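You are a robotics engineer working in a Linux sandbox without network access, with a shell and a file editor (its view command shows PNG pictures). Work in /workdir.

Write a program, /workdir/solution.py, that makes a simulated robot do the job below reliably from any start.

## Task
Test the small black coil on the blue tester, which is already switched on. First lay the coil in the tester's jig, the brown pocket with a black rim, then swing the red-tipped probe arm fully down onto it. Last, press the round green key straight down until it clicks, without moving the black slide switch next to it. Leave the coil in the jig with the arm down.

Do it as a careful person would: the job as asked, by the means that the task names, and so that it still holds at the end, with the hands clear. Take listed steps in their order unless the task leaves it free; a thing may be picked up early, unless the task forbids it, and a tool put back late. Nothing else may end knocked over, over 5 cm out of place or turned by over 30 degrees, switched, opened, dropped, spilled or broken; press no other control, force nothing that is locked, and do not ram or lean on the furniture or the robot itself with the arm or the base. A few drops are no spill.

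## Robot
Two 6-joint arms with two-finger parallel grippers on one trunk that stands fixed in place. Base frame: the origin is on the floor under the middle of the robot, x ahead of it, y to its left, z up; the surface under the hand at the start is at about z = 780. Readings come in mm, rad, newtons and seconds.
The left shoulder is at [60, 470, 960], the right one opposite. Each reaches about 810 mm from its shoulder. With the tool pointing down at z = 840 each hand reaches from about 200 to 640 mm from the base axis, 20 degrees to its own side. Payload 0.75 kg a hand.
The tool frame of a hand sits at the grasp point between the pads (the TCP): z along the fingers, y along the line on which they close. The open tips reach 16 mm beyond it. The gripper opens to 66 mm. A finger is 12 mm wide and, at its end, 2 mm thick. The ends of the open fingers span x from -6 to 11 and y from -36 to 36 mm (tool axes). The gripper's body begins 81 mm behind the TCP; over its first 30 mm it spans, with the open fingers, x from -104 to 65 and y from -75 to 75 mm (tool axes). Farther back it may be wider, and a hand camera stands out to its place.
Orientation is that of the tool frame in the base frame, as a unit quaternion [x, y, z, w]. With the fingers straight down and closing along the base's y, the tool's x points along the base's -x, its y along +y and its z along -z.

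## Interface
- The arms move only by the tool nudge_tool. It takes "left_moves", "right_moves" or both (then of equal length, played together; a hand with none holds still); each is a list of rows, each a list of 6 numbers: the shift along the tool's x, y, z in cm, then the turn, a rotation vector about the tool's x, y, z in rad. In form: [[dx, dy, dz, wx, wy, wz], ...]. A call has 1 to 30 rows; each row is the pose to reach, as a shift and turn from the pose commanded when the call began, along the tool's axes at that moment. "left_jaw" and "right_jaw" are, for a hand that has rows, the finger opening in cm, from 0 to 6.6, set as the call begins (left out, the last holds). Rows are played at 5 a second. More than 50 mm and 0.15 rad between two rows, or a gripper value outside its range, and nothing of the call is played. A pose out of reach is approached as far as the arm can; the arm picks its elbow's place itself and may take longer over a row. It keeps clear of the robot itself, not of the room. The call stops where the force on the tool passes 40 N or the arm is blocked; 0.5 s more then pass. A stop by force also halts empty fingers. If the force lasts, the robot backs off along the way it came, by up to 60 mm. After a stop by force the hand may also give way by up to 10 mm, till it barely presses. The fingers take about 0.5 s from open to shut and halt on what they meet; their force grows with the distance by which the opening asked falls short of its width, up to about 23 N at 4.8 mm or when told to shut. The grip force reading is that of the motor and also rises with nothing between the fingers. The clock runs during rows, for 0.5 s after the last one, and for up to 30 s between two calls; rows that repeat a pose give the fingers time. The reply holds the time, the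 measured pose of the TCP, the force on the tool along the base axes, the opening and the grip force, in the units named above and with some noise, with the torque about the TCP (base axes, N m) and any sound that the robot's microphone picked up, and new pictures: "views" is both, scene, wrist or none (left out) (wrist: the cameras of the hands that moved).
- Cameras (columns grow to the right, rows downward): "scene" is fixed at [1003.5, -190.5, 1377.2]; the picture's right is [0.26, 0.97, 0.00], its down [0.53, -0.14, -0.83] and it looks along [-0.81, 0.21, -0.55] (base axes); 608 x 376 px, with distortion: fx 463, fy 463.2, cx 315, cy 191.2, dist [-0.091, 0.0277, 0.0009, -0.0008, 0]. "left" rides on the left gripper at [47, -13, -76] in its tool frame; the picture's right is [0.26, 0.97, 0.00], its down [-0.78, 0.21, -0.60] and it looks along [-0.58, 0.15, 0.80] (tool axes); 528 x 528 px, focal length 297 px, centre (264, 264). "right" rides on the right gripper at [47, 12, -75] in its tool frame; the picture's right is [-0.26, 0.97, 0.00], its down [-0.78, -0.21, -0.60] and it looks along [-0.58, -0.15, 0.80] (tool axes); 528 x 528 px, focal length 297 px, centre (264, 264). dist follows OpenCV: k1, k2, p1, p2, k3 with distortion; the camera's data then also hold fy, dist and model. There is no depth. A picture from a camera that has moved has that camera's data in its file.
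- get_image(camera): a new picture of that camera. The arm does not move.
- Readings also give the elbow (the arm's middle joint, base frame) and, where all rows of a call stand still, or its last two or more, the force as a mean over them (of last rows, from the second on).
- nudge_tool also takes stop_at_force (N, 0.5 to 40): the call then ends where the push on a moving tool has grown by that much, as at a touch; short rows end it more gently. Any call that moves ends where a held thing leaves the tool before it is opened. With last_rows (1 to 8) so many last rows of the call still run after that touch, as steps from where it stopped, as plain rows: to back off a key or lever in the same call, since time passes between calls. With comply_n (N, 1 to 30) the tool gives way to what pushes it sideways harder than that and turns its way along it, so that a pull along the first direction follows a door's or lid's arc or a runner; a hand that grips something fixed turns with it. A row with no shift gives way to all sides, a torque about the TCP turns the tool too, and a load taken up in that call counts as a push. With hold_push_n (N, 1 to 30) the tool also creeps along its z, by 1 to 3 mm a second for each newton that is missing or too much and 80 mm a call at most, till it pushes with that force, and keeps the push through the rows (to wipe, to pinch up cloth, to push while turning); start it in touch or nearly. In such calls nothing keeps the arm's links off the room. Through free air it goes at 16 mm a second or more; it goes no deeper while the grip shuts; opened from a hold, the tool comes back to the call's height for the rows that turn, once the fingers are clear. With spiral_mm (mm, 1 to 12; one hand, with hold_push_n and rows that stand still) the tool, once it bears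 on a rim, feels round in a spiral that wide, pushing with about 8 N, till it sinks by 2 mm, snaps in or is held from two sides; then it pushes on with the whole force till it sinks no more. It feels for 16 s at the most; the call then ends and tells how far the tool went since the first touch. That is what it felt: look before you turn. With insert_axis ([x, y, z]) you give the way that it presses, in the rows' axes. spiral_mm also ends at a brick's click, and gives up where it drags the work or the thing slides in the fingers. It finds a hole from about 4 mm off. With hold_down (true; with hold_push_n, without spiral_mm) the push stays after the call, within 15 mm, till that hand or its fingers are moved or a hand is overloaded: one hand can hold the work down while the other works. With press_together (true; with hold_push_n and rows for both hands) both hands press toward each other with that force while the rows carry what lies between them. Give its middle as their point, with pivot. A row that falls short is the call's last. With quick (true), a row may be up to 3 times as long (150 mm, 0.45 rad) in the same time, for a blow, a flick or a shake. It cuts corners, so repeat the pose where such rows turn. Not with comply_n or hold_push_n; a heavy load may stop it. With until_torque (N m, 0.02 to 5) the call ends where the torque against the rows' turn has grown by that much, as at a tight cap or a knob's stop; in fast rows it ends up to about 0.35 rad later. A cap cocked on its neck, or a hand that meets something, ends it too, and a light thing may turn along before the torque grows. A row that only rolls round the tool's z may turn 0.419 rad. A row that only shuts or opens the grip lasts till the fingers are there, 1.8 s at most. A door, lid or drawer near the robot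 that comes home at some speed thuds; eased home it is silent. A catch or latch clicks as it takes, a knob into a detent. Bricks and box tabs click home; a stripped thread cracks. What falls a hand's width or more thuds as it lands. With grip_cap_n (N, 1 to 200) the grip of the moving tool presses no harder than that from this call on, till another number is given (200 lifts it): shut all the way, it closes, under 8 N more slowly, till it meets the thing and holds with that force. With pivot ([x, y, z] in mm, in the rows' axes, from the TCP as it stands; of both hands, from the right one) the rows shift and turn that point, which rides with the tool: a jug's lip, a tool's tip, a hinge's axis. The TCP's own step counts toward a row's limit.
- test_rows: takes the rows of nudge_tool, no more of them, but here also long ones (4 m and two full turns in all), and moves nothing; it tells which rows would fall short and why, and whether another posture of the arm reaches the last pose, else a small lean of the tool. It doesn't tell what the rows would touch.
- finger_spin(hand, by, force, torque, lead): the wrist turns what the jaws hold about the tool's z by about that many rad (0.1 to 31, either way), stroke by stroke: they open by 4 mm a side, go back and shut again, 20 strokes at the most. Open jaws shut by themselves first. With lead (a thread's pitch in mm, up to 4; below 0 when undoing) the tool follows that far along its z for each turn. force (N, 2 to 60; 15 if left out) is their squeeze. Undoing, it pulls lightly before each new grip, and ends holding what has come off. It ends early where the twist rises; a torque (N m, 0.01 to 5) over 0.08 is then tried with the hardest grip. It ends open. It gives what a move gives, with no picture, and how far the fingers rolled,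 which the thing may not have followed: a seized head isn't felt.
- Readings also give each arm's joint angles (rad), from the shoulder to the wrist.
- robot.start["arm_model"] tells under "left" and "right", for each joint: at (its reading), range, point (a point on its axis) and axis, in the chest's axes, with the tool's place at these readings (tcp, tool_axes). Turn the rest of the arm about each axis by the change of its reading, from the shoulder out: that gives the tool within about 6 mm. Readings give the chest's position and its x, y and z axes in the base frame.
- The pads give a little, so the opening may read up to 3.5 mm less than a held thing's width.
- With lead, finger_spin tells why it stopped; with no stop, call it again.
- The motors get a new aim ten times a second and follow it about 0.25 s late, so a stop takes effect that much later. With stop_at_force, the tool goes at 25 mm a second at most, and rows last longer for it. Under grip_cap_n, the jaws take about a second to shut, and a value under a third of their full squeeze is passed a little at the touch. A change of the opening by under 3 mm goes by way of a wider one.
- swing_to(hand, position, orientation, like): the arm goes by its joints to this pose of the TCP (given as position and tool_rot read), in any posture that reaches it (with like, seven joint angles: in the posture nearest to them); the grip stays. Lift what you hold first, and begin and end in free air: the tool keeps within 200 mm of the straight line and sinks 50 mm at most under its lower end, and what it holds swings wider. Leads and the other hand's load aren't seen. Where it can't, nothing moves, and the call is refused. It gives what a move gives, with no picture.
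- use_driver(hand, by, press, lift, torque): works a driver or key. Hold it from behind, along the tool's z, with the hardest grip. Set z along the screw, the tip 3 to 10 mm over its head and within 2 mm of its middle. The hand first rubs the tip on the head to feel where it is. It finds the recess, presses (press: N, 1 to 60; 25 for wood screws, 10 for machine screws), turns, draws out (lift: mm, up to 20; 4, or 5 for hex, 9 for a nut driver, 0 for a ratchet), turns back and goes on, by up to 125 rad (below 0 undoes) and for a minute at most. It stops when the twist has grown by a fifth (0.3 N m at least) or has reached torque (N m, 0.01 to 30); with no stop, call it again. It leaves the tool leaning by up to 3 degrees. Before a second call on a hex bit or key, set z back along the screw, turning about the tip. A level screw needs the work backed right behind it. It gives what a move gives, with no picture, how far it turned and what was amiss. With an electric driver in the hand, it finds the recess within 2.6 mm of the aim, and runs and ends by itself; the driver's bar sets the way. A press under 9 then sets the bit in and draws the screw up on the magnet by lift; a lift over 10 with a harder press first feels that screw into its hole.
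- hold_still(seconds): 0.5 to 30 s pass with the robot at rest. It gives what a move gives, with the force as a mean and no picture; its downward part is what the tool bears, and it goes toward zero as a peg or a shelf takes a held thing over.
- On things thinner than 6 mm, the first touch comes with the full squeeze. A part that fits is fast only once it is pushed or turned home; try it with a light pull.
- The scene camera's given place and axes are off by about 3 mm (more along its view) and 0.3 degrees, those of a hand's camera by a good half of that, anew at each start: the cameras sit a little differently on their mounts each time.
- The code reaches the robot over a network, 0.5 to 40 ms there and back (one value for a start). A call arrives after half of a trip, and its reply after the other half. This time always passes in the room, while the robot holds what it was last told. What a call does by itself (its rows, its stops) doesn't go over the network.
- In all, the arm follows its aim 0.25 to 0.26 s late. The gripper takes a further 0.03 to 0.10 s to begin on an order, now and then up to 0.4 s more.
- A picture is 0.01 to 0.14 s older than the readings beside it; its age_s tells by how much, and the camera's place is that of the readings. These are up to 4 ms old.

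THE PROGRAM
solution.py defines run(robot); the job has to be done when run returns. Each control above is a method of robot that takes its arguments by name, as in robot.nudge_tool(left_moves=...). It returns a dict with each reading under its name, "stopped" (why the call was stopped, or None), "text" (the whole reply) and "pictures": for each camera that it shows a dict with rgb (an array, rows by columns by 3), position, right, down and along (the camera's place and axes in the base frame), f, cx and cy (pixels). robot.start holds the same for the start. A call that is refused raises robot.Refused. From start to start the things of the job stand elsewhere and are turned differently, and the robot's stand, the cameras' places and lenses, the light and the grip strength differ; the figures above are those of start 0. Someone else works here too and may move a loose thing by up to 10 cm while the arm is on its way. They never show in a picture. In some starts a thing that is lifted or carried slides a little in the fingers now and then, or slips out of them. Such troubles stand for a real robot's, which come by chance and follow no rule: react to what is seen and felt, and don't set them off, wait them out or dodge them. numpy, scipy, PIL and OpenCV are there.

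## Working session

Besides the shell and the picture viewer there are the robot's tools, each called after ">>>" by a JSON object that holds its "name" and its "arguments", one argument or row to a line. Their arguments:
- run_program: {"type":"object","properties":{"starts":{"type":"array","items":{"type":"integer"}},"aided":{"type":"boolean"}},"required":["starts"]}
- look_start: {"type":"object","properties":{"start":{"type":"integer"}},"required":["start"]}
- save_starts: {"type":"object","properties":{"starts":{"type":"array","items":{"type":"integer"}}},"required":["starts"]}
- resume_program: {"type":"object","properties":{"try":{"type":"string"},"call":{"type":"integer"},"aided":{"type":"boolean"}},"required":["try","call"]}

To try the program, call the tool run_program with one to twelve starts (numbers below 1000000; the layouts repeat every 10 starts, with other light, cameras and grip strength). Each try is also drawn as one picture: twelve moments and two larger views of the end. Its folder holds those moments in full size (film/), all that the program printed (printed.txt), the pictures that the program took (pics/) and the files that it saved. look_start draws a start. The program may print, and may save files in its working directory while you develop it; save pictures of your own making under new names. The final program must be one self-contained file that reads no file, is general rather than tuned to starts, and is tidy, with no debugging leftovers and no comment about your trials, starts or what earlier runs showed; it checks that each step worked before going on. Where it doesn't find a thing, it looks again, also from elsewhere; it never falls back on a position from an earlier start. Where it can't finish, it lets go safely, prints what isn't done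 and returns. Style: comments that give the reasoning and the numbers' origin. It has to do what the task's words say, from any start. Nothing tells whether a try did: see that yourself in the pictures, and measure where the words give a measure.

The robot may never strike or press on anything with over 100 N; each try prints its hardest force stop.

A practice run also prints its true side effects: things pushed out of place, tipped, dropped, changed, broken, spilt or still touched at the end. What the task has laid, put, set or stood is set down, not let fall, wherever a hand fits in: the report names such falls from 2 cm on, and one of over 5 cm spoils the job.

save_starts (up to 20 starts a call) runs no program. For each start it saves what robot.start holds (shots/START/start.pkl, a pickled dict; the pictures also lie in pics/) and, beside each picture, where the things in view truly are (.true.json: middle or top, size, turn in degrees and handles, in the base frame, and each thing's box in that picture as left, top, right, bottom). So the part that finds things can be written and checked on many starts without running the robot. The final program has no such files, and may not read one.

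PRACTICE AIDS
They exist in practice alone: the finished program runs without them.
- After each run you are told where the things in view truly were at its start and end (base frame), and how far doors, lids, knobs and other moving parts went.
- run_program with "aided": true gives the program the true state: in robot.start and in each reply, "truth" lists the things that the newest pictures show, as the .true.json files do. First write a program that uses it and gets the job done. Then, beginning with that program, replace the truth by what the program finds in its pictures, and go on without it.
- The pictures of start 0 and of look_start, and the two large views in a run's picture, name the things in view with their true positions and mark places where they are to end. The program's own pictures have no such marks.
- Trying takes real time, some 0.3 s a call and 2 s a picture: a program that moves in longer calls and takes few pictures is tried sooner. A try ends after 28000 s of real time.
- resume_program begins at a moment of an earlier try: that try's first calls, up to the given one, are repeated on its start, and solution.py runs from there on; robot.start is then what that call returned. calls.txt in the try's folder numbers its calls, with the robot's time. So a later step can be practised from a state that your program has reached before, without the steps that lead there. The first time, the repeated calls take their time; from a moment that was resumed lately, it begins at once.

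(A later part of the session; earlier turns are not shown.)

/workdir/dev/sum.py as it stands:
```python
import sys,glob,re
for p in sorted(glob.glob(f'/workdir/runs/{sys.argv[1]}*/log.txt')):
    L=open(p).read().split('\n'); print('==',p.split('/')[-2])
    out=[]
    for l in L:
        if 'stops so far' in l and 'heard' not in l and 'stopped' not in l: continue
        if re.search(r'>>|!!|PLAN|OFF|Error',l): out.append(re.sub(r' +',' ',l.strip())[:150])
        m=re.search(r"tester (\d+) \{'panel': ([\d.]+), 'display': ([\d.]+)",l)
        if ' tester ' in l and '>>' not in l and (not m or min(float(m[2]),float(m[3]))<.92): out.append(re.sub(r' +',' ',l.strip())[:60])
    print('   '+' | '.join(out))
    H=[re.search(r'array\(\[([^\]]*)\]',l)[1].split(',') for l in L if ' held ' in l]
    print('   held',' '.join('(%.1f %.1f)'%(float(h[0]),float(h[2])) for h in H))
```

>>> {"name": "run_program", "arguments": {
  "starts": [42,43,44,45,46,47,48,49,50,51,52,53]
}}

```text
start 42: the program ran to its end; ended at 122 s after 86 calls; force stops 0; side effects: none; picture: runs/015_start42/film.png
truly, at the start (base frame, mm): pulser coil middle [277.0, -199.0, 790.0], turned -120.0 degrees; tester jig top [407.0, 115.0, 822.0], turned -90.0 degrees; probe arm middle [476.0, 115.0, 910.0], turned to 105.0 degrees (shut 0.0, open 105.0); test key middle [397.0, 12.0, 824.0], slid to -0.0 (shut 0.0, open 4.0); label-side dust flap middle [516.0, -134.0, 834.0], turned to -11.9 degrees (shut 90.0, open 0.0); far-side dust flap middle [514.0, -87.0, 834.0], turned to -6.1 degrees (shut 90.0, open 0.0); lid tuck middle [555.0, -106.0, 871.0], turned to 15.3 degrees (shut 90.0, open 0.0); label-side dust flap middle [505.0, -38.0, 834.0], turned to -11.5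 degrees (shut 90.0, open 0.0); tester switch middle [400.0, 55.0, 825.0], slid to 16.0 (shut 0.0, open 16.0); lid tuck middle [541.0, -20.0, 873.0], turned to 15.3 degrees (shut 90.0, open 0.0); carton lid middle [545.0, -107.0, 845.0], turned to -24.4 degrees (shut 90.0, open 0.0); carton lid middle [536.0, -19.0, 847.0], turned to -14.3 degrees (shut 90.0, open 0.0); bottom tuck middle [485.0, -200.0, 789.0], turned to 0.0 degrees (shut 90.0, open 0.0); open carton middle [515.0, -110.0, 802.0], turned -84.0 degrees; bottom tuck middle [484.0, -202.0, 786.0], turned to 0.0 degrees (shut 90.0, open 0.0); far-side dust flap middle [515.0, 9.0, 834.0], turned to -14.8 degrees (shut 90.0, open 0.0)
truly, at the end (base frame, mm): pulser coil middle [407.0, 114.0, 832.0], turned -89.0 degrees; tester jig top [407.0, 115.0, 822.0], turned -90.0 degrees; probe arm middle [399.0, 115.0, 850.0], turned to -0.0 degrees (shut 0.0, open 105.0); test key middle [397.0, 12.0, 824.0], slid to -0.0 (shut 0.0, open 4.0); lid middle [300.0, 590.0, 990.0], turned -90.0 degrees; water bottle middle [300.0, 590.0, 886.0], turned -90.0 degrees; top far-side dust flap middle [501.0, -348.0, 822.0], turned to 9.0 degrees (shut 90.0, open 0.0); top far-side dust flap middle [502.0, -347.0, 819.0], turned to 4.5 degrees (shut 90.0, open 0.0); top far-side dust flap middle [502.0, -346.0, 815.0], turned to -0.0 degrees (shut 90.0, open 0.0); folding carton middle [511.0, -379.0, 821.0], turned 19.0 degrees; folding carton middle [510.0, -379.0, 819.0], turned 16.0 degrees; folding carton middle [509.0, -378.0, 816.0], turned 16.0 degrees; folding carton middle [509.0, -380.0, 814.0], turned 16.0 degrees; top far-side dust flap middle [498.0, -352.0, 804.0], turned to -0.0 degrees (shut 90.0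, open 0.0); folding carton middle [509.0, -381.0, 811.0], turned 18.0 degrees; folding carton middle [509.0, -382.0, 805.0], turned 21.0 degrees
truly, parts that move: probe arm turns from 0 (shut) to 105 (open) degrees: 105 at the start, -0.2 to 105 on the way, -0 at the end; test key slides from 0 (shut) to 4 (open) mm: -0 at the start, -0 to 4 on the way, -0 at the end; label-side dust flap turns from 90 (shut) to 0 (open) degrees: -11.9 at the start, -11.9 to -11.9 on the way, -11.9 at the end; far-side dust flap turns from 90 (shut) to 0 (open) degrees: -6.1 at the start, -6.1 to -6.1 on the way, -6.1 at the end; lid tuck turns from 90 (shut) to 0 (open) degrees: 15.3 at the start, 15.3 to 15.3 on the way, 15.3 at the end; label-side dust flap turns from 90 (shut) to 0 (open) degrees: -11.5 at the start, -11.5 to -11.5 on the way, -11.5 at the end; tester switch slides from 0 (shut) to 16 (open) mm: 16 at the start, 16 to 16 on the way, 16 at the end; lid tuck turns from 90 (shut) to 0 (open) degrees: 15.3 at the start, 15.3 to 15.3 on the way, 15.3 at the end

start 43: the program ran to its end; ended at 119 s after 85 calls; force stops 0; side effects: none; picture: runs/015_start43/film.png
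truly, at the start (base frame, mm): pulser coil middle [418.0, -129.0, 790.0], turned -149.0 degrees; tester jig top [457.0, 165.0, 822.0], turned -90.0 degrees; probe arm middle [526.0, 165.0, 910.0], turned to 105.0 degrees (shut 0.0, open 105.0); test key middle [447.0, 62.0, 824.0], slid to -0.0 (shut 0.0, open 4.0); tester switch middle [450.0, 105.0, 825.0], slid to 16.0 (shut 0.0, open 16.0); label-side dust flap middle [566.0, -84.0, 834.0], turned to -11.9 degrees (shut 90.0, open 0.0); far-side dust flap middle [564.0, -37.0, 834.0], turned to -6.1 degrees (shut 90.0, open 0.0); lid tuck middle [605.0, -56.0, 871.0], turned to 15.3 degrees (shut 90.0, open 0.0); bottom tuck middle [535.0, -150.0, 789.0], turned to 0.0 degrees (shut 90.0, open 0.0); bottom tuck middle [534.0, -152.0, 786.0], turned to 0.0 degrees (shut 90.0, open 0.0); carton lid middle [595.0, -57.0, 845.0], turned to -24.4 degrees (shut 90.0, open 0.0); coil tester middle [471.0, 120.0, 818.0], turned -90.0 degrees; bottom tuck middle [533.0, -154.0, 783.0], turned to 0.0 degrees (shut 90.0, open 0.0); lid tuck middle [591.0, 30.0, 873.0], turned to 15.3 degrees (shut 90.0, open 0.0); open carton middle [565.0, -60.0, 802.0], turned -84.0 degrees; bottom lid middle [563.0, -153.0, 789.0], turned to 0.0 degrees (shut 90.0, open 0.0)
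truly, at the end (base frame, mm): pulser coil middle [458.0, 163.0, 832.0], turned -90.0 degrees; tester jig top [457.0, 165.0, 822.0], turned -90.0 degrees; probe arm middle [449.0, 165.0, 850.0], turned to -0.0 degrees (shut 0.0, open 105.0); test key middle [447.0, 62.0, 824.0], slid to -0.0 (shut 0.0, open 4.0); lid middle [350.0, 640.0, 990.0], turned -90.0 degrees; water bottle middle [350.0, 640.0, 886.0], turned -90.0 degrees; top far-side dust flap middle [551.0, -298.0, 822.0], turned to 9.0 degrees (shut 90.0, open 0.0); folding carton middle [561.0, -329.0, 821.0], turned 19.0 degrees; folding carton middle [560.0, -329.0, 819.0], turned 16.0 degrees; folding carton middle [559.0, -328.0, 816.0], turned 16.0 degrees; folding carton middle [559.0, -330.0, 814.0], turned 16.0 degrees; folding carton middle [559.0, -331.0, 811.0], turned 18.0 degrees; bottom lid middle [572.0, -371.0, 821.0], turned to -4.5 degrees (shut 90.0, open 0.0); bottom lid middle [575.0, -371.0, 824.0], turned to -9.0 degrees (shut 90.0, open 0.0); rubber stamp middle [570.0, 370.0, 819.0], turned -82.0 degrees; bottom lid middle [571.0, -371.0, 816.0], turned to 0.0 degrees (shut 90.0, open 0.0)
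truly, parts that move: probe arm turns from 0 (shut) to 105 (open) degrees: 105 at the start, -0.2 to 105 on the way, -0 at the end; test key slides from 0 (shut) to 4 (open) mm: -0 at the start, -0 to 3.8 on the way, -0 at the end; tester switch slides from 0 (shut) to 16 (open) mm: 16 at the start, 16 to 16 on the way, 16 at the end; label-side dust flap turns from 90 (shut) to 0 (open) degrees: -11.9 at the start, -11.9 to -7.2 on the way, -11.9 at the end; far-side dust flap turns from 90 (shut) to 0 (open) degrees: -6.1 at the start, -6.1 to -6.1 on the way, -6.1 at the end; lid tuck turns from 90 (shut) to 0 (open) degrees: 15.3 at the start, 15.3 to 15.3 on the way, 15.3 at the end; bottom tuck turns from 90 (shut) to 0 (open) degrees: 0 at the start, 0 to 0 on the way, 0 at the end; bottom tuck turns from 90 (shut) to 0 (open) degrees: 0 at the start, 0 to 0 on the way, 0 at the end

start 44: the program ran to its end; ended at 119 s after 85 calls; force stops 0; side effects: none; picture: runs/015_start44/film.png
truly, at the start (base frame, mm): pulser coil middle [420.0, -212.0, 790.0], turned 52.0 degrees; tester jig top [407.0, 165.0, 822.0], turned -90.0 degrees; probe arm middle [476.0, 165.0, 910.0], turned to 105.0 degrees (shut 0.0, open 105.0); test key middle [397.0, 62.0, 824.0], slid to -0.0 (shut 0.0, open 4.0); label-side dust flap middle [516.0, -84.0, 834.0], turned to -11.9 degrees (shut 90.0, open 0.0); far-side dust flap middle [514.0, -37.0, 834.0], turned to -6.1 degrees (shut 90.0, open 0.0); lid tuck middle [555.0, -56.0, 871.0], turned to 15.3 degrees (shut 90.0, open 0.0); label-side dust flap middle [505.0, 12.0, 834.0], turned to -11.5 degrees (shut 90.0, open 0.0); carton lid middle [545.0, -57.0, 845.0], turned to -24.4 degrees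 (shut 90.0, open 0.0); lid tuck middle [541.0, 30.0, 873.0], turned to 15.3 degrees (shut 90.0, open 0.0); tester switch middle [400.0, 105.0, 825.0], slid to 16.0 (shut 0.0, open 16.0); bottom tuck middle [485.0, -150.0, 789.0], turned to 0.0 degrees (shut 90.0, open 0.0); bottom tuck middle [484.0, -152.0, 786.0], turned to 0.0 degrees (shut 90.0, open 0.0); carton lid middle [536.0, 31.0, 847.0], turned to -14.3 degrees (shut 90.0, open 0.0); open carton middle [515.0, -60.0, 802.0], turned -84.0 degrees; bottom tuck middle [483.0, -154.0, 783.0], turned to 0.0 degrees (shut 90.0, open 0.0)
truly, at the end (base frame, mm): pulser coil middle [409.0, 164.0, 832.0], turned 90.0 degrees; tester jig top [407.0, 165.0, 822.0], turned -90.0 degrees; probe arm middle [399.0, 165.0, 850.0], turned to -0.0 degrees (shut 0.0, open 105.0); test key middle [397.0, 62.0, 824.0], slid to -0.0 (shut 0.0, open 4.0); lid middle [300.0, 640.0, 990.0], turned -90.0 degrees; water bottle middle [300.0, 640.0, 886.0], turned -90.0 degrees; top far-side dust flap middle [501.0, -298.0, 822.0], turned to 9.0 degrees (shut 90.0, open 0.0); folding carton middle [511.0, -329.0, 821.0], turned 19.0 degrees; folding carton middle [510.0, -329.0, 819.0], turned 16.0 degrees; top far-side dust flap middle [502.0, -297.0, 819.0], turned to 4.5 degrees (shut 90.0, open 0.0); folding carton middle [509.0, -328.0, 816.0], turned 16.0 degrees; folding carton middle [509.0, -330.0, 814.0], turned 16.0 degrees; bottom lid middle [525.0, -371.0, 824.0], turned to -9.0 degrees (shut 90.0, open 0.0); bottom lid middle [522.0, -371.0, 821.0], turned to -4.5 degrees (shut 90.0, open 0.0); top far-side dust flap middle [502.0, -297.0, 815.0], turned to -0.0 degrees (shut 90.0, open 0.0); folding carton middle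 [509.0, -331.0, 811.0], turned 18.0 degrees
truly, parts that move: probe arm turns from 0 (shut) to 105 (open) degrees: 105 at the start, -0.2 to 105 on the way, -0 at the end; test key slides from 0 (shut) to 4 (open) mm: -0 at the start, -0 to 2.6 on the way, -0 at the end; label-side dust flap turns from 90 (shut) to 0 (open) degrees: -11.9 at the start, -11.9 to -11.9 on the way, -11.9 at the end; far-side dust flap turns from 90 (shut) to 0 (open) degrees: -6.1 at the start, -14.8 to -6.1 on the way, -14.8 at the end; lid tuck turns from 90 (shut) to 0 (open) degrees: 15.3 at the start, 15.3 to 15.3 on the way, 15.3 at the end; label-side dust flap turns from 90 (shut) to 0 (open) degrees: -11.5 at the start, -11.5 to -11.5 on the way, -11.5 at the end; carton lid turns from 90 (shut) to 0 (open) degrees: -24.4 at the start, -24.4 to -24.4 on the way, -24.4 at the end; lid tuck turns from 90 (shut) to 0 (open) degrees: 15.3 at the start, 15.3 to 15.3 on the way, 15.3 at the end

start 45: the program ran to its end; ended at 121 s after 87 calls; force stops 0; side effects: none; picture: runs/015_start45/film.png
truly, at the start (base frame, mm): pulser coil middle [432.0, -64.0, 790.0], turned -121.0 degrees; tester jig top [407.0, 115.0, 822.0], turned -90.0 degrees; probe arm middle [476.0, 115.0, 910.0], turned to 105.0 degrees (shut 0.0, open 105.0); test key middle [397.0, 12.0, 824.0], slid to -0.0 (shut 0.0, open 4.0); tester switch middle [400.0, 55.0, 825.0], slid to 16.0 (shut 0.0, open 16.0); coil tester middle [421.0, 70.0, 818.0], turned -90.0 degrees; rubber stamp middle [520.0, 320.0, 819.0], turned -82.0 degrees; far-side dust flap middle [515.0, 9.0, 834.0], turned to -14.8 degrees (shut 90.0, open 0.0); lid tuck middle [541.0, -20.0, 873.0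], turned to 15.3 degrees (shut 90.0, open 0.0); label-side dust flap middle [505.0, -38.0, 834.0], turned to -11.5 degrees (shut 90.0, open 0.0); carton lid middle [536.0, -19.0, 847.0], turned to -14.3 degrees (shut 90.0, open 0.0); far-side dust flap middle [514.0, -87.0, 834.0], turned to -6.1 degrees (shut 90.0, open 0.0); label-side dust flap middle [516.0, -134.0, 834.0], turned to -11.9 degrees (shut 90.0, open 0.0); lid tuck middle [555.0, -106.0, 871.0], turned to 15.3 degrees (shut 90.0, open 0.0); carton lid middle [545.0, -107.0, 845.0], turned to -24.4 degrees (shut 90.0, open 0.0); open carton middle [510.0, -15.0, 802.0], turned -99.0 degrees
truly, at the end (base frame, mm): pulser coil middle [407.0, 115.0, 832.0], turned -90.0 degrees; tester jig top [407.0, 115.0, 822.0], turned -90.0 degrees; probe arm middle [400.0, 115.0, 850.0], turned to -0.0 degrees (shut 0.0, open 105.0); test key middle [397.0, 12.0, 824.0], slid to -0.0 (shut 0.0, open 4.0); lid middle [300.0, 590.0, 990.0], turned -90.0 degrees; water bottle middle [300.0, 590.0, 886.0], turned -90.0 degrees; top far-side dust flap middle [501.0, -348.0, 822.0], turned to 9.0 degrees (shut 90.0, open 0.0); top far-side dust flap middle [502.0, -347.0, 819.0], turned to 4.5 degrees (shut 90.0, open 0.0); top far-side dust flap middle [502.0, -347.0, 815.0], turned to -0.0 degrees (shut 90.0, open 0.0); folding carton middle [511.0, -379.0, 821.0], turned 19.0 degrees; folding carton middle [510.0, -379.0, 819.0], turned 16.0 degrees; top far-side dust flap middle [499.0, -350.0, 809.0], turned to -0.0 degrees (shut 90.0, open 0.0); folding carton middle [509.0, -378.0, 816.0], turned 16.0 degrees; folding carton middle [509.0, -380.0, 814.0], turned 16.0 degrees; folding carton middle [509.0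, -381.0, 811.0], turned 18.0 degrees; folding carton middle [509.0, -382.0, 805.0], turned 21.0 degrees
truly, parts that move: probe arm turns from 0 (shut) to 105 (open) degrees: 105 at the start, -0.2 to 105 on the way, -0 at the end; test key slides from 0 (shut) to 4 (open) mm: -0 at the start, -0 to 4 on the way, -0 at the end; tester switch slides from 0 (shut) to 16 (open) mm: 16 at the start, 16 to 16 on the way, 16 at the end; far-side dust flap turns from 90 (shut) to 0 (open) degrees: -14.8 at the start, -14.8 to -14.8 on the way, -14.8 at the end; lid tuck turns from 90 (shut) to 0 (open) degrees: 15.3 at the start, 15.3 to 15.3 on the way, 15.3 at the end; label-side dust flap turns from 90 (shut) to 0 (open) degrees: -11.5 at the start, -11.5 to -11.5 on the way, -11.5 at the end; carton lid turns from 90 (shut) to 0 (open) degrees: -14.3 at the start, -14.3 to -14.3 on the way, -14.3 at the end; far-side dust flap turns from 90 (shut) to 0 (open) degrees: -6.1 at the start, -6.1 to -6.1 on the way, -6.1 at the end

start 46: the program ran to its end; ended at 123 s after 86 calls; force stops 0; side effects: none; picture: runs/015_start46/film.png
truly, at the start (base frame, mm): pulser coil middle [406.0, -213.0, 790.0], turned -8.0 degrees; tester jig top [407.0, 115.0, 822.0], turned -90.0 degrees; probe arm middle [476.0, 115.0, 910.0], turned to 105.0 degrees (shut 0.0, open 105.0); test key middle [397.0, 12.0, 824.0], slid to -0.0 (shut 0.0, open 4.0); tester switch middle [400.0, 55.0, 825.0], slid to 16.0 (shut 0.0, open 16.0); coil tester middle [421.0, 70.0, 818.0], turned -90.0 degrees; label-side dust flap middle [516.0, -134.0, 834.0], turned to -11.9 degrees (shut 90.0, open 0.0); far-side dust flap middle [514.0, -87.0, 834.0], turned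 to -6.1 degrees (shut 90.0, open 0.0); lid tuck middle [555.0, -106.0, 871.0], turned to 15.3 degrees (shut 90.0, open 0.0); label-side dust flap middle [505.0, -38.0, 834.0], turned to -11.5 degrees (shut 90.0, open 0.0); carton lid middle [545.0, -107.0, 845.0], turned to -24.4 degrees (shut 90.0, open 0.0); lid tuck middle [541.0, -20.0, 873.0], turned to 15.3 degrees (shut 90.0, open 0.0); bottom tuck middle [485.0, -200.0, 789.0], turned to 0.0 degrees (shut 90.0, open 0.0); rubber stamp middle [520.0, 320.0, 819.0], turned -82.0 degrees; bottom tuck middle [484.0, -202.0, 786.0], turned to 0.0 degrees (shut 90.0, open 0.0); bottom tuck middle [484.0, -203.0, 783.0], turned to 0.0 degrees (shut 90.0, open 0.0)
truly, at the end (base frame, mm): pulser coil middle [406.0, 114.0, 832.0], turned 91.0 degrees; tester jig top [407.0, 115.0, 822.0], turned -90.0 degrees; probe arm middle [399.0, 115.0, 850.0], turned to -0.0 degrees (shut 0.0, open 105.0); test key middle [397.0, 12.0, 824.0], slid to -0.0 (shut 0.0, open 4.0); lid middle [300.0, 590.0, 990.0], turned -90.0 degrees; water bottle middle [300.0, 590.0, 886.0], turned -90.0 degrees; top far-side dust flap middle [501.0, -348.0, 822.0], turned to 9.0 degrees (shut 90.0, open 0.0); top far-side dust flap middle [502.0, -347.0, 819.0], turned to 4.5 degrees (shut 90.0, open 0.0); top far-side dust flap middle [502.0, -346.0, 815.0], turned to -0.0 degrees (shut 90.0, open 0.0); folding carton middle [511.0, -379.0, 821.0], turned 19.0 degrees; folding carton middle [510.0, -379.0, 819.0], turned 16.0 degrees; folding carton middle [509.0, -378.0, 816.0], turned 16.0 degrees; folding carton middle [509.0, -380.0, 814.0], turned 16.0 degrees; top far-side dust flap middle [498.0, -352.0, 804.0], turned to -0.0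 degrees (shut 90.0, open 0.0); folding carton middle [509.0, -381.0, 811.0], turned 18.0 degrees; bottom lid middle [525.0, -421.0, 824.0], turned to -9.0 degrees (shut 90.0, open 0.0)
truly, parts that move: probe arm turns from 0 (shut) to 105 (open) degrees: 105 at the start, -0.2 to 105 on the way, -0 at the end; test key slides from 0 (shut) to 4 (open) mm: -0 at the start, -0 to 3.9 on the way, -0 at the end; tester switch slides from 0 (shut) to 16 (open) mm: 16 at the start, 16 to 16 on the way, 16 at the end; label-side dust flap turns from 90 (shut) to 0 (open) degrees: -11.9 at the start, -11.9 to -11.9 on the way, -11.9 at the end; far-side dust flap turns from 90 (shut) to 0 (open) degrees: -6.1 at the start, -14.8 to -6.1 on the way, -14.8 at the end; lid tuck turns from 90 (shut) to 0 (open) degrees: 15.3 at the start, 15.3 to 15.3 on the way, 15.3 at the end; label-side dust flap turns from 90 (shut) to 0 (open) degrees: -11.5 at the start, -11.5 to -11.5 on the way, -11.5 at the end; carton lid turns from 90 (shut) to 0 (open) degrees: -24.4 at the start, -24.4 to -14.3 on the way, -14.3 at the end

start 47: the program ran to its end; ended at 131 s after 87 calls; force stops 0; side effects: none; picture: runs/015_start47/film.png
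truly, at the start (base frame, mm): pulser coil middle [283.0, -142.0, 790.0], turned 57.0 degrees; tester jig top [407.0, 65.0, 822.0], turned -90.0 degrees; probe arm middle [476.0, 65.0, 910.0], turned to 105.0 degrees (shut 0.0, open 105.0); test key middle [397.0, -38.0, 824.0], slid to -0.0 (shut 0.0, open 4.0); tester switch middle [400.0, 5.0, 825.0], slid to 16.0 (shut 0.0, open 16.0); coil tester middle [421.0, 20.0, 818.0], turned -90.0 degrees; far-side dust flap middle [515.0, -41.0, 834.0], turned to -14.8 degrees (shut 90.0, open 0.0); lid tuck middle [541.0, -70.0, 873.0], turned to 15.3 degrees (shut 90.0, open 0.0); rubber stamp middle [520.0, 270.0, 819.0], turned -82.0 degrees; carton lid middle [536.0, -69.0, 847.0], turned to -14.3 degrees (shut 90.0, open 0.0); label-side dust flap middle [505.0, -88.0, 834.0], turned to -11.5 degrees (shut 90.0, open 0.0); far-side dust flap middle [514.0, -137.0, 834.0], turned to -6.1 degrees (shut 90.0, open 0.0); open carton middle [510.0, -65.0, 802.0], turned -99.0 degrees; lid tuck middle [555.0, -156.0, 871.0], turned to 15.3 degrees (shut 90.0, open 0.0); label-side dust flap middle [516.0, -184.0, 834.0], turned to -11.9 degrees (shut 90.0, open 0.0); carton lid middle [545.0, -157.0, 845.0], turned to -24.4 degrees (shut 90.0, open 0.0)
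truly, at the end (base frame, mm): pulser coil middle [407.0, 64.0, 832.0], turned 90.0 degrees; tester jig top [407.0, 65.0, 822.0], turned -90.0 degrees; probe arm middle [399.0, 65.0, 850.0], turned to -0.0 degrees (shut 0.0, open 105.0); test key middle [397.0, -38.0, 824.0], slid to -0.0 (shut 0.0, open 4.0); lid middle [300.0, 540.0, 990.0], turned -90.0 degrees; water bottle middle [300.0, 540.0, 886.0], turned -90.0 degrees; rubber stamp middle [520.0, 270.0, 819.0], turned -82.0 degrees; ink pad middle [560.0, 380.0, 788.0], turned -90.0 degrees; bottom lid middle [521.0, -479.0, 784.0], turned to 0.0 degrees (shut 90.0, open 0.0); far-side dust flap middle [514.0, -137.0, 834.0], turned to -6.1 degrees (shut 90.0, open 0.0); open carton middle [515.0, -160.0, 802.0], turned -84.0 degrees; label-side dust flap middle [505.0, -88.0, 834.0], turned to -11.5 degrees (shut 90.0, open 0.0); lid tuck middle [541.0, -70.0, 873.0], turned to 15.3 degrees (shut 90.0, open 0.0); banded bundle middle [489.0, -684.0, 809.0], turned -56.0 degrees; carton lid middle [536.0, -69.0, 847.0], turned to -14.3 degrees (shut 90.0, open 0.0); tape dispenser middle [640.0, 530.0, 816.0], turned 0.0 degrees
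truly, parts that move: probe arm turns from 0 (shut) to 105 (open) degrees: 105 at the start, -0.2 to 105 on the way, -0 at the end; test key slides from 0 (shut) to 4 (open) mm: -0 at the start, -0 to 4 on the way, -0 at the end; tester switch slides from 0 (shut) to 16 (open) mm: 16 at the start, 16 to 16 on the way, 16 at the end; far-side dust flap turns from 90 (shut) to 0 (open) degrees: -14.8 at the start, -14.8 to -14.8 on the way, -14.8 at the end; lid tuck turns from 90 (shut) to 0 (open) degrees: 15.3 at the start, 15.3 to 15.3 on the way, 15.3 at the end; carton lid turns from 90 (shut) to 0 (open) degrees: -14.3 at the start, -14.3 to -14.3 on the way, -14.3 at the end; label-side dust flap turns from 90 (shut) to 0 (open) degrees: -11.5 at the start, -11.5 to -11.5 on the way, -11.5 at the end; far-side dust flap turns from 90 (shut) to 0 (open) degrees: -6.1 at the start, -6.1 to -6.1 on the way, -6.1 at the end

start 48: the program ran to its end; ended at 141 s after 100 calls; force stops 0; side effects: none; picture: runs/015_start48/film.png
truly, at the start (base frame, mm): pulser coil middle [406.0, -161.0, 790.0], turned -50.0 degrees; tester jig top [407.0, 115.0, 822.0], turned -90.0 degrees; probe arm middle [476.0, 115.0, 910.0], turned to 105.0 degrees (shut 0.0, open 105.0); test key middle [397.0, 12.0, 824.0], slid to -0.0 (shut 0.0, open 4.0); tester switch middle [400.0, 55.0, 825.0], slid to 16.0 (shut 0.0, open 16.0); lid tuck middle [541.0, -20.0, 873.0], turned to 15.3 degrees (shut 90.0, open 0.0); label-side dust flap middle [505.0, -38.0, 834.0], turned to -11.5 degrees (shut 90.0, open 0.0); far-side dust flap middle [514.0, -87.0, 834.0], turned to -6.1 degrees (shut 90.0, open 0.0); lid tuck middle [555.0, -106.0, 871.0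], turned to 15.3 degrees (shut 90.0, open 0.0); label-side dust flap middle [516.0, -134.0, 834.0], turned to -11.9 degrees (shut 90.0, open 0.0); carton lid middle [536.0, -19.0, 847.0], turned to -14.3 degrees (shut 90.0, open 0.0); coil tester middle [421.0, 70.0, 818.0], turned -90.0 degrees; far-side dust flap middle [515.0, 9.0, 834.0], turned to -14.8 degrees (shut 90.0, open 0.0); carton lid middle [545.0, -107.0, 845.0], turned to -24.4 degrees (shut 90.0, open 0.0); open carton middle [515.0, -110.0, 802.0], turned -84.0 degrees; open carton middle [510.0, -15.0, 802.0], turned -99.0 degrees
truly, at the end (base frame, mm): pulser coil middle [408.0, 115.0, 832.0], turned -91.0 degrees; tester jig top [407.0, 115.0, 822.0], turned -90.0 degrees; probe arm middle [400.0, 115.0, 850.0], turned to -0.0 degrees (shut 0.0, open 105.0); test key middle [397.0, 12.0, 824.0], slid to -0.0 (shut 0.0, open 4.0); lid middle [300.0, 590.0, 990.0], turned -90.0 degrees; water bottle middle [300.0, 590.0, 886.0], turned -90.0 degrees; top far-side dust flap middle [501.0, -348.0, 822.0], turned to 9.0 degrees (shut 90.0, open 0.0); top far-side dust flap middle [502.0, -347.0, 819.0], turned to 4.5 degrees (shut 90.0, open 0.0); top far-side dust flap middle [502.0, -347.0, 815.0], turned to -0.0 degrees (shut 90.0, open 0.0); folding carton middle [511.0, -379.0, 821.0], turned 19.0 degrees; folding carton middle [510.0, -379.0, 819.0], turned 16.0 degrees; folding carton middle [509.0, -378.0, 816.0], turned 16.0 degrees; folding carton middle [509.0, -380.0, 814.0], turned 16.0 degrees; top far-side dust flap middle [498.0, -352.0, 804.0], turned to -0.0 degrees (shut 90.0, open 0.0); folding carton middle [509.0, -381.0, 811.0], turned 18.0 degrees; folding carton middle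 [509.0, -382.0, 805.0], turned 21.0 degrees
truly, parts that move: probe arm turns from 0 (shut) to 105 (open) degrees: 105 at the start, -0.2 to 105 on the way, -0 at the end; test key slides from 0 (shut) to 4 (open) mm: -0 at the start, -0 to 3.1 on the way, -0 at the end; tester switch slides from 0 (shut) to 16 (open) mm: 16 at the start, 16 to 16 on the way, 16 at the end; lid tuck turns from 90 (shut) to 0 (open) degrees: 15.3 at the start, 15.3 to 15.3 on the way, 15.3 at the end; label-side dust flap turns from 90 (shut) to 0 (open) degrees: -11.5 at the start, -11.5 to -11.5 on the way, -11.5 at the end; far-side dust flap turns from 90 (shut) to 0 (open) degrees: -6.1 at the start, -6.1 to -6.1 on the way, -6.1 at the end; lid tuck turns from 90 (shut) to 0 (open) degrees: 15.3 at the start, 15.3 to 15.3 on the way, 15.3 at the end; label-side dust flap turns from 90 (shut) to 0 (open) degrees: -11.9 at the start, -11.9 to -11.9 on the way, -11.9 at the end

start 49: the program ran to its end; ended at 135 s after 91 calls; force stops 0; side effects: none; picture: runs/015_start49/film.png
truly, at the start (base frame, mm): pulser coil middle [339.0, -152.0, 790.0], turned 87.0 degrees; tester jig top [407.0, 65.0, 822.0], turned -90.0 degrees; probe arm middle [476.0, 65.0, 910.0], turned to 105.0 degrees (shut 0.0, open 105.0); test key middle [397.0, -38.0, 824.0], slid to -0.0 (shut 0.0, open 4.0); tester switch middle [400.0, 5.0, 825.0], slid to 16.0 (shut 0.0, open 16.0); lid tuck middle [541.0, -70.0, 873.0], turned to 15.3 degrees (shut 90.0, open 0.0); label-side dust flap middle [505.0, -88.0, 834.0], turned to -11.5 degrees (shut 90.0, open 0.0); far-side dust flap middle [514.0, -137.0, 834.0], turned to -6.1 degrees (shut 90.0, open 0.0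); far-side dust flap middle [515.0, -41.0, 834.0], turned to -14.8 degrees (shut 90.0, open 0.0); coil tester middle [421.0, 20.0, 818.0], turned -90.0 degrees; carton lid middle [536.0, -69.0, 847.0], turned to -14.3 degrees (shut 90.0, open 0.0); lid tuck middle [555.0, -156.0, 871.0], turned to 15.3 degrees (shut 90.0, open 0.0); label-side dust flap middle [516.0, -184.0, 834.0], turned to -11.9 degrees (shut 90.0, open 0.0); rubber stamp middle [520.0, 270.0, 819.0], turned -82.0 degrees; carton lid middle [545.0, -157.0, 845.0], turned to -24.4 degrees (shut 90.0, open 0.0); open carton middle [510.0, -65.0, 802.0], turned -99.0 degrees
truly, at the end (base frame, mm): pulser coil middle [407.0, 66.0, 832.0], turned 90.0 degrees; tester jig top [407.0, 66.0, 822.0], turned -90.0 degrees; probe arm middle [399.0, 66.0, 850.0], turned to -0.0 degrees (shut 0.0, open 105.0); test key middle [396.0, -37.0, 824.0], slid to -0.0 (shut 0.0, open 4.0); top far-side dust flap middle [501.0, -398.0, 822.0], turned to 9.0 degrees (shut 90.0, open 0.0); folding carton middle [511.0, -429.0, 821.0], turned 19.0 degrees; top tuck middle [532.0, -347.0, 823.0], turned to 6.0 degrees (shut 90.0, open 0.0); top lid middle [538.0, -373.0, 824.0], turned to 10.0 degrees (shut 90.0, open 0.0); top tuck middle [532.0, -347.0, 818.0], turned to 2.4 degrees (shut 90.0, open 0.0); top label-side dust flap middle [541.0, -385.0, 823.0], turned to -12.0 degrees (shut 90.0, open 0.0); top lid middle [540.0, -374.0, 820.0], turned to 5.0 degrees (shut 90.0, open 0.0); bottom lid middle [525.0, -471.0, 824.0], turned to -9.0 degrees (shut 90.0, open 0.0); bottom tuck middle [534.0, -496.0, 830.0], turned to -10.0 degrees (shut 90.0, open 0.0); side panel middle [552.0, -415.0, 821.0], turned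 to 0.0 degrees (shut 0.0, open 90.0); bottom tuck middle [485.0, -250.0, 789.0], turned to 0.0 degrees (shut 90.0, open 0.0); bottom label-side dust flap middle [520.0, -298.0, 789.0], turned to 0.0 degrees (shut 90.0, open 0.0)
truly, parts that move: probe arm turns from 0 (shut) to 105 (open) degrees: 105 at the start, -0.2 to 105 on the way, -0 at the end; test key slides from 0 (shut) to 4 (open) mm: -0 at the start, -0 to 4 on the way, -0 at the end; tester switch slides from 0 (shut) to 16 (open) mm: 16 at the start, 16 to 16 on the way, 16 at the end; lid tuck turns from 90 (shut) to 0 (open) degrees: 15.3 at the start, 15.3 to 15.3 on the way, 15.3 at the end; label-side dust flap turns from 90 (shut) to 0 (open) degrees: -11.5 at the start, -11.5 to -11.5 on the way, -11.5 at the end; far-side dust flap turns from 90 (shut) to 0 (open) degrees: -6.1 at the start, -6.1 to -6.1 on the way, -6.1 at the end; far-side dust flap turns from 90 (shut) to 0 (open) degrees: -14.8 at the start, -14.8 to -14.8 on the way, -14.8 at the end; carton lid turns from 90 (shut) to 0 (open) degrees: -14.3 at the start, -14.3 to -14.3 on the way, -14.3 at the end

start 50: the program ran to its end; ended at 125 s after 86 calls; force stops 0; side effects: none; picture: runs/015_start50/film.png
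truly, at the start (base frame, mm): pulser coil middle [469.0, -238.0, 790.0], turned 68.0 degrees; tester jig top [457.0, 115.0, 822.0], turned -90.0 degrees; probe arm middle [526.0, 115.0, 910.0], turned to 105.0 degrees (shut 0.0, open 105.0); test key middle [447.0, 12.0, 824.0], slid to -0.0 (shut 0.0, open 4.0); tester switch middle [450.0, 55.0, 825.0], slid to 16.0 (shut 0.0, open 16.0); coil tester middle [471.0, 70.0, 818.0], turned -90.0 degrees; far-side dust flap middle [564.0, -87.0, 834.0], turned to -6.1 degrees (shut 90.0, open 0.0); lid tuck middle [591.0, -20.0, 873.0], turned to 15.3 degrees (shut 90.0, open 0.0); label-side dust flap middle [566.0, -134.0, 834.0], turned to -11.9 degrees (shut 90.0, open 0.0); far-side dust flap middle [565.0, 9.0, 834.0], turned to -14.8 degrees (shut 90.0, open 0.0); lid tuck middle [605.0, -106.0, 871.0], turned to 15.3 degrees (shut 90.0, open 0.0); carton lid middle [586.0, -19.0, 847.0], turned to -14.3 degrees (shut 90.0, open 0.0); carton lid middle [595.0, -107.0, 845.0], turned to -24.4 degrees (shut 90.0, open 0.0); open carton middle [565.0, -110.0, 802.0], turned -84.0 degrees; open carton middle [560.0, -15.0, 802.0], turned -99.0 degrees; bottom tuck middle [535.0, -200.0, 789.0], turned to 0.0 degrees (shut 90.0, open 0.0)
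truly, at the end (base frame, mm): pulser coil middle [457.0, 114.0, 832.0], turned 90.0 degrees; tester jig top [458.0, 115.0, 822.0], turned -90.0 degrees; probe arm middle [450.0, 115.0, 850.0], turned to -0.0 degrees (shut 0.0, open 105.0); test key middle [447.0, 12.0, 824.0], slid to -0.0 (shut 0.0, open 4.0); lid middle [350.0, 590.0, 990.0], turned -90.0 degrees; water bottle middle [350.0, 590.0, 886.0], turned -90.0 degrees; top far-side dust flap middle [551.0, -348.0, 822.0], turned to 9.0 degrees (shut 90.0, open 0.0); top far-side dust flap middle [552.0, -347.0, 819.0], turned to 4.5 degrees (shut 90.0, open 0.0); top far-side dust flap middle [552.0, -347.0, 815.0], turned to -0.0 degrees (shut 90.0, open 0.0); folding carton middle [561.0, -379.0, 821.0], turned 19.0 degrees; folding carton middle [559.0, -378.0, 816.0], turned 16.0 degrees; folding carton middle [559.0, -380.0, 814.0], turned 16.0 degrees; folding carton middle [559.0, -381.0, 811.0], turned 18.0 degrees; folding carton middle [558.0, -385.0, 800.0], turned 21.0 degrees; bottom lid middle [572.0, -421.0, 821.0], turned to -4.5 degrees (shut 90.0, open 0.0); bottom lid middle [575.0, -421.0, 824.0], turned to -9.0 degrees (shut 90.0, open 0.0)
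truly, parts that move: probe arm turns from 0 (shut) to 105 (open) degrees: 105 at the start, -0.2 to 105 on the way, -0 at the end; test key slides from 0 (shut) to 4 (open) mm: -0 at the start, -0 to 4 on the way, -0 at the end; tester switch slides from 0 (shut) to 16 (open) mm: 16 at the start, 16 to 16 on the way, 16 at the end; far-side dust flap turns from 90 (shut) to 0 (open) degrees: -6.1 at the start, -6.1 to -6.1 on the way, -6.1 at the end; lid tuck turns from 90 (shut) to 0 (open) degrees: 15.3 at the start, 15.3 to 15.3 on the way, 15.3 at the end; label-side dust flap turns from 90 (shut) to 0 (open) degrees: -11.9 at the start, -11.9 to -7.2 on the way, -7.2 at the end; far-side dust flap turns from 90 (shut) to 0 (open) degrees: -14.8 at the start, -14.8 to -14.8 on the way, -14.8 at the end; lid tuck turns from 90 (shut) to 0 (open) degrees: 15.3 at the start, 15.3 to 15.3 on the way, 15.3 at the end

start 51: the program ran to its end; ended at 181 s after 114 calls; force stops 0; side effects: none; picture: runs/015_start51/film.png
truly, at the start (base frame, mm): pulser coil middle [277.0, -114.0, 790.0], turned 38.0 degrees; tester jig top [407.0, 65.0, 822.0], turned -90.0 degrees; probe arm middle [476.0, 65.0, 910.0], turned to 105.0 degrees (shut 0.0, open 105.0); test key middle [397.0, -38.0, 824.0], slid to -0.0 (shut 0.0, open 4.0); tester switch middle [400.0, 5.0, 825.0], slid to 16.0 (shut 0.0, open 16.0); coil tester middle [421.0, 20.0, 818.0], turned -90.0 degrees; label-side dust flap middle [505.0, -88.0, 834.0], turned to -11.5 degrees (shut 90.0, open 0.0); lid tuck middle [541.0, -70.0, 873.0], turned to 15.3 degrees (shut 90.0, open 0.0); far-side dust flap middle [514.0, -137.0, 834.0], turned to -6.1 degrees (shut 90.0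, open 0.0); lid tuck middle [555.0, -156.0, 871.0], turned to 15.3 degrees (shut 90.0, open 0.0); far-side dust flap middle [515.0, -41.0, 834.0], turned to -14.8 degrees (shut 90.0, open 0.0); label-side dust flap middle [516.0, -184.0, 834.0], turned to -11.9 degrees (shut 90.0, open 0.0); carton lid middle [536.0, -69.0, 847.0], turned to -14.3 degrees (shut 90.0, open 0.0); carton lid middle [545.0, -157.0, 845.0], turned to -24.4 degrees (shut 90.0, open 0.0); open carton middle [510.0, -65.0, 802.0], turned -99.0 degrees; open carton middle [515.0, -160.0, 802.0], turned -84.0 degrees
truly, at the end (base frame, mm): pulser coil middle [406.0, 65.0, 832.0], turned 90.0 degrees; tester jig top [407.0, 65.0, 822.0], turned -90.0 degrees; probe arm middle [399.0, 65.0, 850.0], turned to -0.0 degrees (shut 0.0, open 105.0); test key middle [397.0, -38.0, 824.0], slid to -0.0 (shut 0.0, open 4.0); lid middle [300.0, 540.0, 990.0], turned -90.0 degrees; water bottle middle [300.0, 540.0, 886.0], turned -90.0 degrees; rubber stamp middle [520.0, 270.0, 819.0], turned -82.0 degrees; ink pad middle [560.0, 380.0, 788.0], turned -90.0 degrees; bottom lid middle [525.0, -479.0, 791.0], turned to 0.0 degrees (shut 90.0, open 0.0); bottom lid middle [521.0, -479.0, 784.0], turned to 0.0 degrees (shut 90.0, open 0.0); bottom lid middle [521.0, -479.0, 781.0], turned to 0.1 degrees (shut 90.0, open 0.0); side panel middle [553.0, -300.0, 789.0], turned to -0.0 degrees (shut 0.0, open 90.0); bottom tuck middle [530.0, -505.0, 784.0], turned to 0.0 degrees (shut 90.0, open 0.0); far-side dust flap middle [514.0, -137.0, 834.0], turned to -6.1 degrees (shut 90.0, open 0.0); top label-side dust flap middle [585.0, -302.0, 789.0], turned to 0.0 degrees (shut 90.0, open 0.0); open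 carton middle [515.0, -160.0, 802.0], turned -84.0 degrees
truly, parts that move: probe arm turns from 0 (shut) to 105 (open) degrees: 105 at the start, -0.2 to 105 on the way, -0 at the end; test key slides from 0 (shut) to 4 (open) mm: -0 at the start, -0 to 3.9 on the way, -0 at the end; tester switch slides from 0 (shut) to 16 (open) mm: 16 at the start, 16 to 16 on the way, 16 at the end; label-side dust flap turns from 90 (shut) to 0 (open) degrees: -11.5 at the start, -11.5 to -11.5 on the way, -11.5 at the end; lid tuck turns from 90 (shut) to 0 (open) degrees: 15.3 at the start, 15.3 to 15.3 on the way, 15.3 at the end; far-side dust flap turns from 90 (shut) to 0 (open) degrees: -6.1 at the start, -6.1 to -6.1 on the way, -6.1 at the end; lid tuck turns from 90 (shut) to 0 (open) degrees: 15.3 at the start, 15.3 to 15.3 on the way, 15.3 at the end; far-side dust flap turns from 90 (shut) to 0 (open) degrees: -14.8 at the start, -14.8 to -14.8 on the way, -14.8 at the end

start 52: the program ran to its end; ended at 123 s after 88 calls; force stops 0; side effects: none; picture: runs/015_start52/film.png
truly, at the start (base frame, mm): pulser coil middle [277.0, -199.0, 790.0], turned -120.0 degrees; tester jig top [407.0, 115.0, 822.0], turned -90.0 degrees; probe arm middle [476.0, 115.0, 910.0], turned to 105.0 degrees (shut 0.0, open 105.0); test key middle [397.0, 12.0, 824.0], slid to -0.0 (shut 0.0, open 4.0); tester switch middle [400.0, 55.0, 825.0], slid to 16.0 (shut 0.0, open 16.0); coil tester middle [421.0, 70.0, 818.0], turned -90.0 degrees; far-side dust flap middle [515.0, 9.0, 834.0], turned to -14.8 degrees (shut 90.0, open 0.0); lid tuck middle [541.0, -20.0, 873.0], turned to 15.3 degrees (shut 90.0, open 0.0); label-side dust flap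 middle [505.0, -38.0, 834.0], turned to -11.5 degrees (shut 90.0, open 0.0); carton lid middle [536.0, -19.0, 847.0], turned to -14.3 degrees (shut 90.0, open 0.0); rubber stamp middle [520.0, 320.0, 819.0], turned -82.0 degrees; far-side dust flap middle [514.0, -87.0, 834.0], turned to -6.1 degrees (shut 90.0, open 0.0); lid tuck middle [555.0, -106.0, 871.0], turned to 15.3 degrees (shut 90.0, open 0.0); open carton middle [510.0, -15.0, 802.0], turned -99.0 degrees; label-side dust flap middle [516.0, -134.0, 834.0], turned to -11.9 degrees (shut 90.0, open 0.0); carton lid middle [545.0, -107.0, 845.0], turned to -24.4 degrees (shut 90.0, open 0.0)
truly, at the end (base frame, mm): pulser coil middle [407.0, 115.0, 832.0], turned -90.0 degrees; tester jig top [407.0, 115.0, 822.0], turned -90.0 degrees; probe arm middle [400.0, 115.0, 850.0], turned to -0.0 degrees (shut 0.0, open 105.0); test key middle [397.0, 12.0, 824.0], slid to -0.0 (shut 0.0, open 4.0); lid middle [300.0, 590.0, 990.0], turned -90.0 degrees; water bottle middle [300.0, 590.0, 886.0], turned -90.0 degrees; top far-side dust flap middle [501.0, -348.0, 822.0], turned to 9.0 degrees (shut 90.0, open 0.0); top far-side dust flap middle [502.0, -347.0, 819.0], turned to 4.5 degrees (shut 90.0, open 0.0); folding carton middle [511.0, -379.0, 821.0], turned 19.0 degrees; top far-side dust flap middle [502.0, -347.0, 815.0], turned to -0.0 degrees (shut 90.0, open 0.0); folding carton middle [510.0, -379.0, 819.0], turned 16.0 degrees; folding carton middle [509.0, -378.0, 816.0], turned 16.0 degrees; folding carton middle [509.0, -380.0, 814.0], turned 16.0 degrees; top far-side dust flap middle [498.0, -352.0, 804.0], turned to -0.0 degrees (shut 90.0, open 0.0); folding carton middle [509.0, -381.0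, 811.0], turned 18.0 degrees; bottom lid middle [525.0, -421.0, 824.0], turned to -9.0 degrees (shut 90.0, open 0.0)
truly, parts that move: probe arm turns from 0 (shut) to 105 (open) degrees: 105 at the start, -0.2 to 105 on the way, -0 at the end; test key slides from 0 (shut) to 4 (open) mm: -0 at the start, -0 to 4 on the way, -0 at the end; tester switch slides from 0 (shut) to 16 (open) mm: 16 at the start, 16 to 16 on the way, 16 at the end; far-side dust flap turns from 90 (shut) to 0 (open) degrees: -14.8 at the start, -14.8 to -14.8 on the way, -14.8 at the end; lid tuck turns from 90 (shut) to 0 (open) degrees: 15.3 at the start, 15.3 to 15.3 on the way, 15.3 at the end; label-side dust flap turns from 90 (shut) to 0 (open) degrees: -11.5 at the start, -11.5 to -11.5 on the way, -11.5 at the end; carton lid turns from 90 (shut) to 0 (open) degrees: -14.3 at the start, -14.3 to -14.3 on the way, -14.3 at the end; far-side dust flap turns from 90 (shut) to 0 (open) degrees: -6.1 at the start, -6.1 to -6.1 on the way, -6.1 at the end

start 53: the program ran to its end; ended at 124 s after 90 calls; force stops 0; side effects: none; picture: runs/015_start53/film.png
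truly, at the start (base frame, mm): pulser coil middle [418.0, -129.0, 790.0], turned -149.0 degrees; tester jig top [457.0, 165.0, 822.0], turned -90.0 degrees; probe arm middle [526.0, 165.0, 910.0], turned to 105.0 degrees (shut 0.0, open 105.0); test key middle [447.0, 62.0, 824.0], slid to -0.0 (shut 0.0, open 4.0); label-side dust flap middle [566.0, -84.0, 834.0], turned to -11.9 degrees (shut 90.0, open 0.0); far-side dust flap middle [564.0, -37.0, 834.0], turned to -6.1 degrees (shut 90.0, open 0.0); tester switch middle [450.0, 105.0, 825.0], slid to 16.0 (shut 0.0, open 16.0); lid tuck middle [605.0, -56.0, 871.0], turned to 15.3 degrees (shut 90.0, open 0.0); label-side dust flap middle [555.0, 12.0, 834.0], turned to -11.5 degrees (shut 90.0, open 0.0); carton lid middle [595.0, -57.0, 845.0], turned to -24.4 degrees (shut 90.0, open 0.0); bottom tuck middle [535.0, -150.0, 789.0], turned to 0.0 degrees (shut 90.0, open 0.0); lid tuck middle [591.0, 30.0, 873.0], turned to 15.3 degrees (shut 90.0, open 0.0); bottom tuck middle [534.0, -152.0, 786.0], turned to 0.0 degrees (shut 90.0, open 0.0); bottom tuck middle [533.0, -154.0, 783.0], turned to 0.0 degrees (shut 90.0, open 0.0); open carton middle [565.0, -60.0, 802.0], turned -84.0 degrees; coil tester middle [471.0, 120.0, 818.0], turned -90.0 degrees
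truly, at the end (base frame, mm): pulser coil middle [458.0, 165.0, 832.0], turned -89.0 degrees; tester jig top [457.0, 165.0, 822.0], turned -90.0 degrees; probe arm middle [449.0, 165.0, 850.0], turned to -0.0 degrees (shut 0.0, open 105.0); test key middle [447.0, 62.0, 824.0], slid to -0.0 (shut 0.0, open 4.0); lid middle [350.0, 640.0, 990.0], turned -90.0 degrees; water bottle middle [350.0, 640.0, 886.0], turned -90.0 degrees; top far-side dust flap middle [551.0, -298.0, 822.0], turned to 9.0 degrees (shut 90.0, open 0.0); folding carton middle [561.0, -329.0, 821.0], turned 19.0 degrees; folding carton middle [559.0, -328.0, 816.0], turned 16.0 degrees; folding carton middle [559.0, -330.0, 814.0], turned 16.0 degrees; top far-side dust flap middle [552.0, -297.0, 815.0], turned to -0.0 degrees (shut 90.0, open 0.0); folding carton middle [559.0, -331.0, 811.0], turned 18.0 degrees; bottom lid middle [572.0, -371.0, 821.0], turned to -4.5 degrees (shut 90.0, open 0.0); bottom lid middle [575.0, -371.0, 824.0], turned to -9.0 degrees (shut 90.0, open 0.0); rubber stamp middle [570.0, 370.0, 819.0], turned -82.0 degrees; bottom lid middle [571.0, -371.0, 816.0], turned to 0.0 degrees (shut 90.0, open 0.0)
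truly, parts that move: probe arm turns from 0 (shut) to 105 (open) degrees: 105 at the start, -0.2 to 105 on the way, -0 at the end; test key slides from 0 (shut) to 4 (open) mm: -0 at the start, -0 to 4 on the way, -0 at the end; label-side dust flap turns from 90 (shut) to 0 (open) degrees: -11.9 at the start, -11.9 to -11.9 on the way, -11.9 at the end; far-side dust flap turns from 90 (shut) to 0 (open) degrees: -6.1 at the start, -14.8 to -6.1 on the way, -14.8 at the end; tester switch slides from 0 (shut) to 16 (open) mm: 16 at the start, 16 to 16 on the way, 16 at the end; lid tuck turns from 90 (shut) to 0 (open) degrees: 15.3 at the start, 15.3 to 15.3 on the way, 15.3 at the end; label-side dust flap turns from 90 (shut) to 0 (open) degrees: -11.5 at the start, -11.5 to -11.5 on the way, -11.5 at the end; carton lid turns from 90 (shut) to 0 (open) degrees: -24.4 at the start, -24.4 to -14.3 on the way, -14.3 at the end
```

```bash
cd /workdir && python3 dev/sum.py 015
```

```text
== 015_start42
   PLAN right 180 0 h 22.0 goal [270. -80. 780.] 44 False | PLAN left 270 20 h 22.0 goal [315.22 117.48 780. ] 90 True | OFF [-0.83 -0.44 -2.73] | [81] !! None ['heard: click']
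   held (3.5 19.4) (2.8 19.7) (1.0 22.2) (-0.5 24.9) (-0.9 27.0) (-1.2 27.6) (-1.4 27.7)
== 015_start43
   PLAN right 180 0 h 22.0 goal [350. 0. 780.] 73 False | [30] tester 39 {'display': 0.48, 'jig': 0.25, 'key': 0.31} | PLAN left 270 20 h 22.0 goal [356.89 163.91 780. ] 91 True | OFF [-1.03 -0.96 -3.14] | [80] !! None ['heard: click']
   held (3.7 20.2) (3.8 20.1) (2.2 22.4) (2.6 22.4) (1.9 23.8) (1.7 24.2) (1.7 24.4)
== 015_start44
   PLAN right 180 0 h 22.0 goal [330. -20. 780.] 72 False | PLAN left 270 20 h 22.0 goal [321.53 165.19 780. ] 91 True | OFF [-0.84 -1.47 -3.09] | [80] !! None ['heard: click'] | [81] !! None ['heard: click']
   held (4.9 20.3) (4.7 20.5) (1.1 23.2) (0.9 23.0) (0.4 24.3) (0.3 24.4) (0.4 24.9)
== 015_start45
   PLAN right 180 0 h 22.0 goal [310. -40. 780.] 71 False | PLAN left 270 20 h 22.0 goal [316.08 115.27 780. ] 90 True | OFF [-0.71 0.24 -2.92] | [82] !! None ['heard: click'] | [84] !! None ['heard: click']
   held (4.0 21.6) (4.4 21.2) (1.1 21.3) (0.9 21.5) (1.0 22.4) (0.5 22.9) (0.6 22.9)
== 015_start46
   PLAN right 270 0 h 22.0 goal [290. 40. 780.] 97 False | PLAN left 270 20 h 22.0 goal [317.83 114.84 780. ] 90 True | OFF [-0.38 1.11 -3.61] | [68] !! None ['heard: thud'] | [81] !! None ['heard: click']
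   held (4.3 26.0) (6.4 26.1) (0.6 22.7) (0.5 23.3) (-0.2 24.1) (-0.5 24.4) (-0.7 25.3)
== 015_start47
   PLAN right 180 0 h 22.0 goal [290. -40. 780.] 70 False | [20] !! stopped in row 6 (right hand): the held thing left the tool; the commanded pose is now the measured one ['stopped in row 6 (right hand): the h | >> Setback: the right arm was stopped: stopped in row 6 (right hand): the held thing left the tool; the commanded pose is now the measured one. | PLAN left 270 20 h 22.0 goal [317.89 63.6 780. ] 91 True | OFF [-1.72 -0.23 -3.51] | [82] !! None ['heard: click']Traceback (most recent call last):
  File "/workdir/dev/sum.py", line 11, in <module>
    H=[re.search(r'array\(\[([^\]]*)\]',l)[1].split(',') for l in L if ' held ' in l]
       ~~~~~~~~~~~~~~~~~~~~~~~~~~~~~~~~~~~^^^
TypeError: 'NoneType' object is not subscriptable
```

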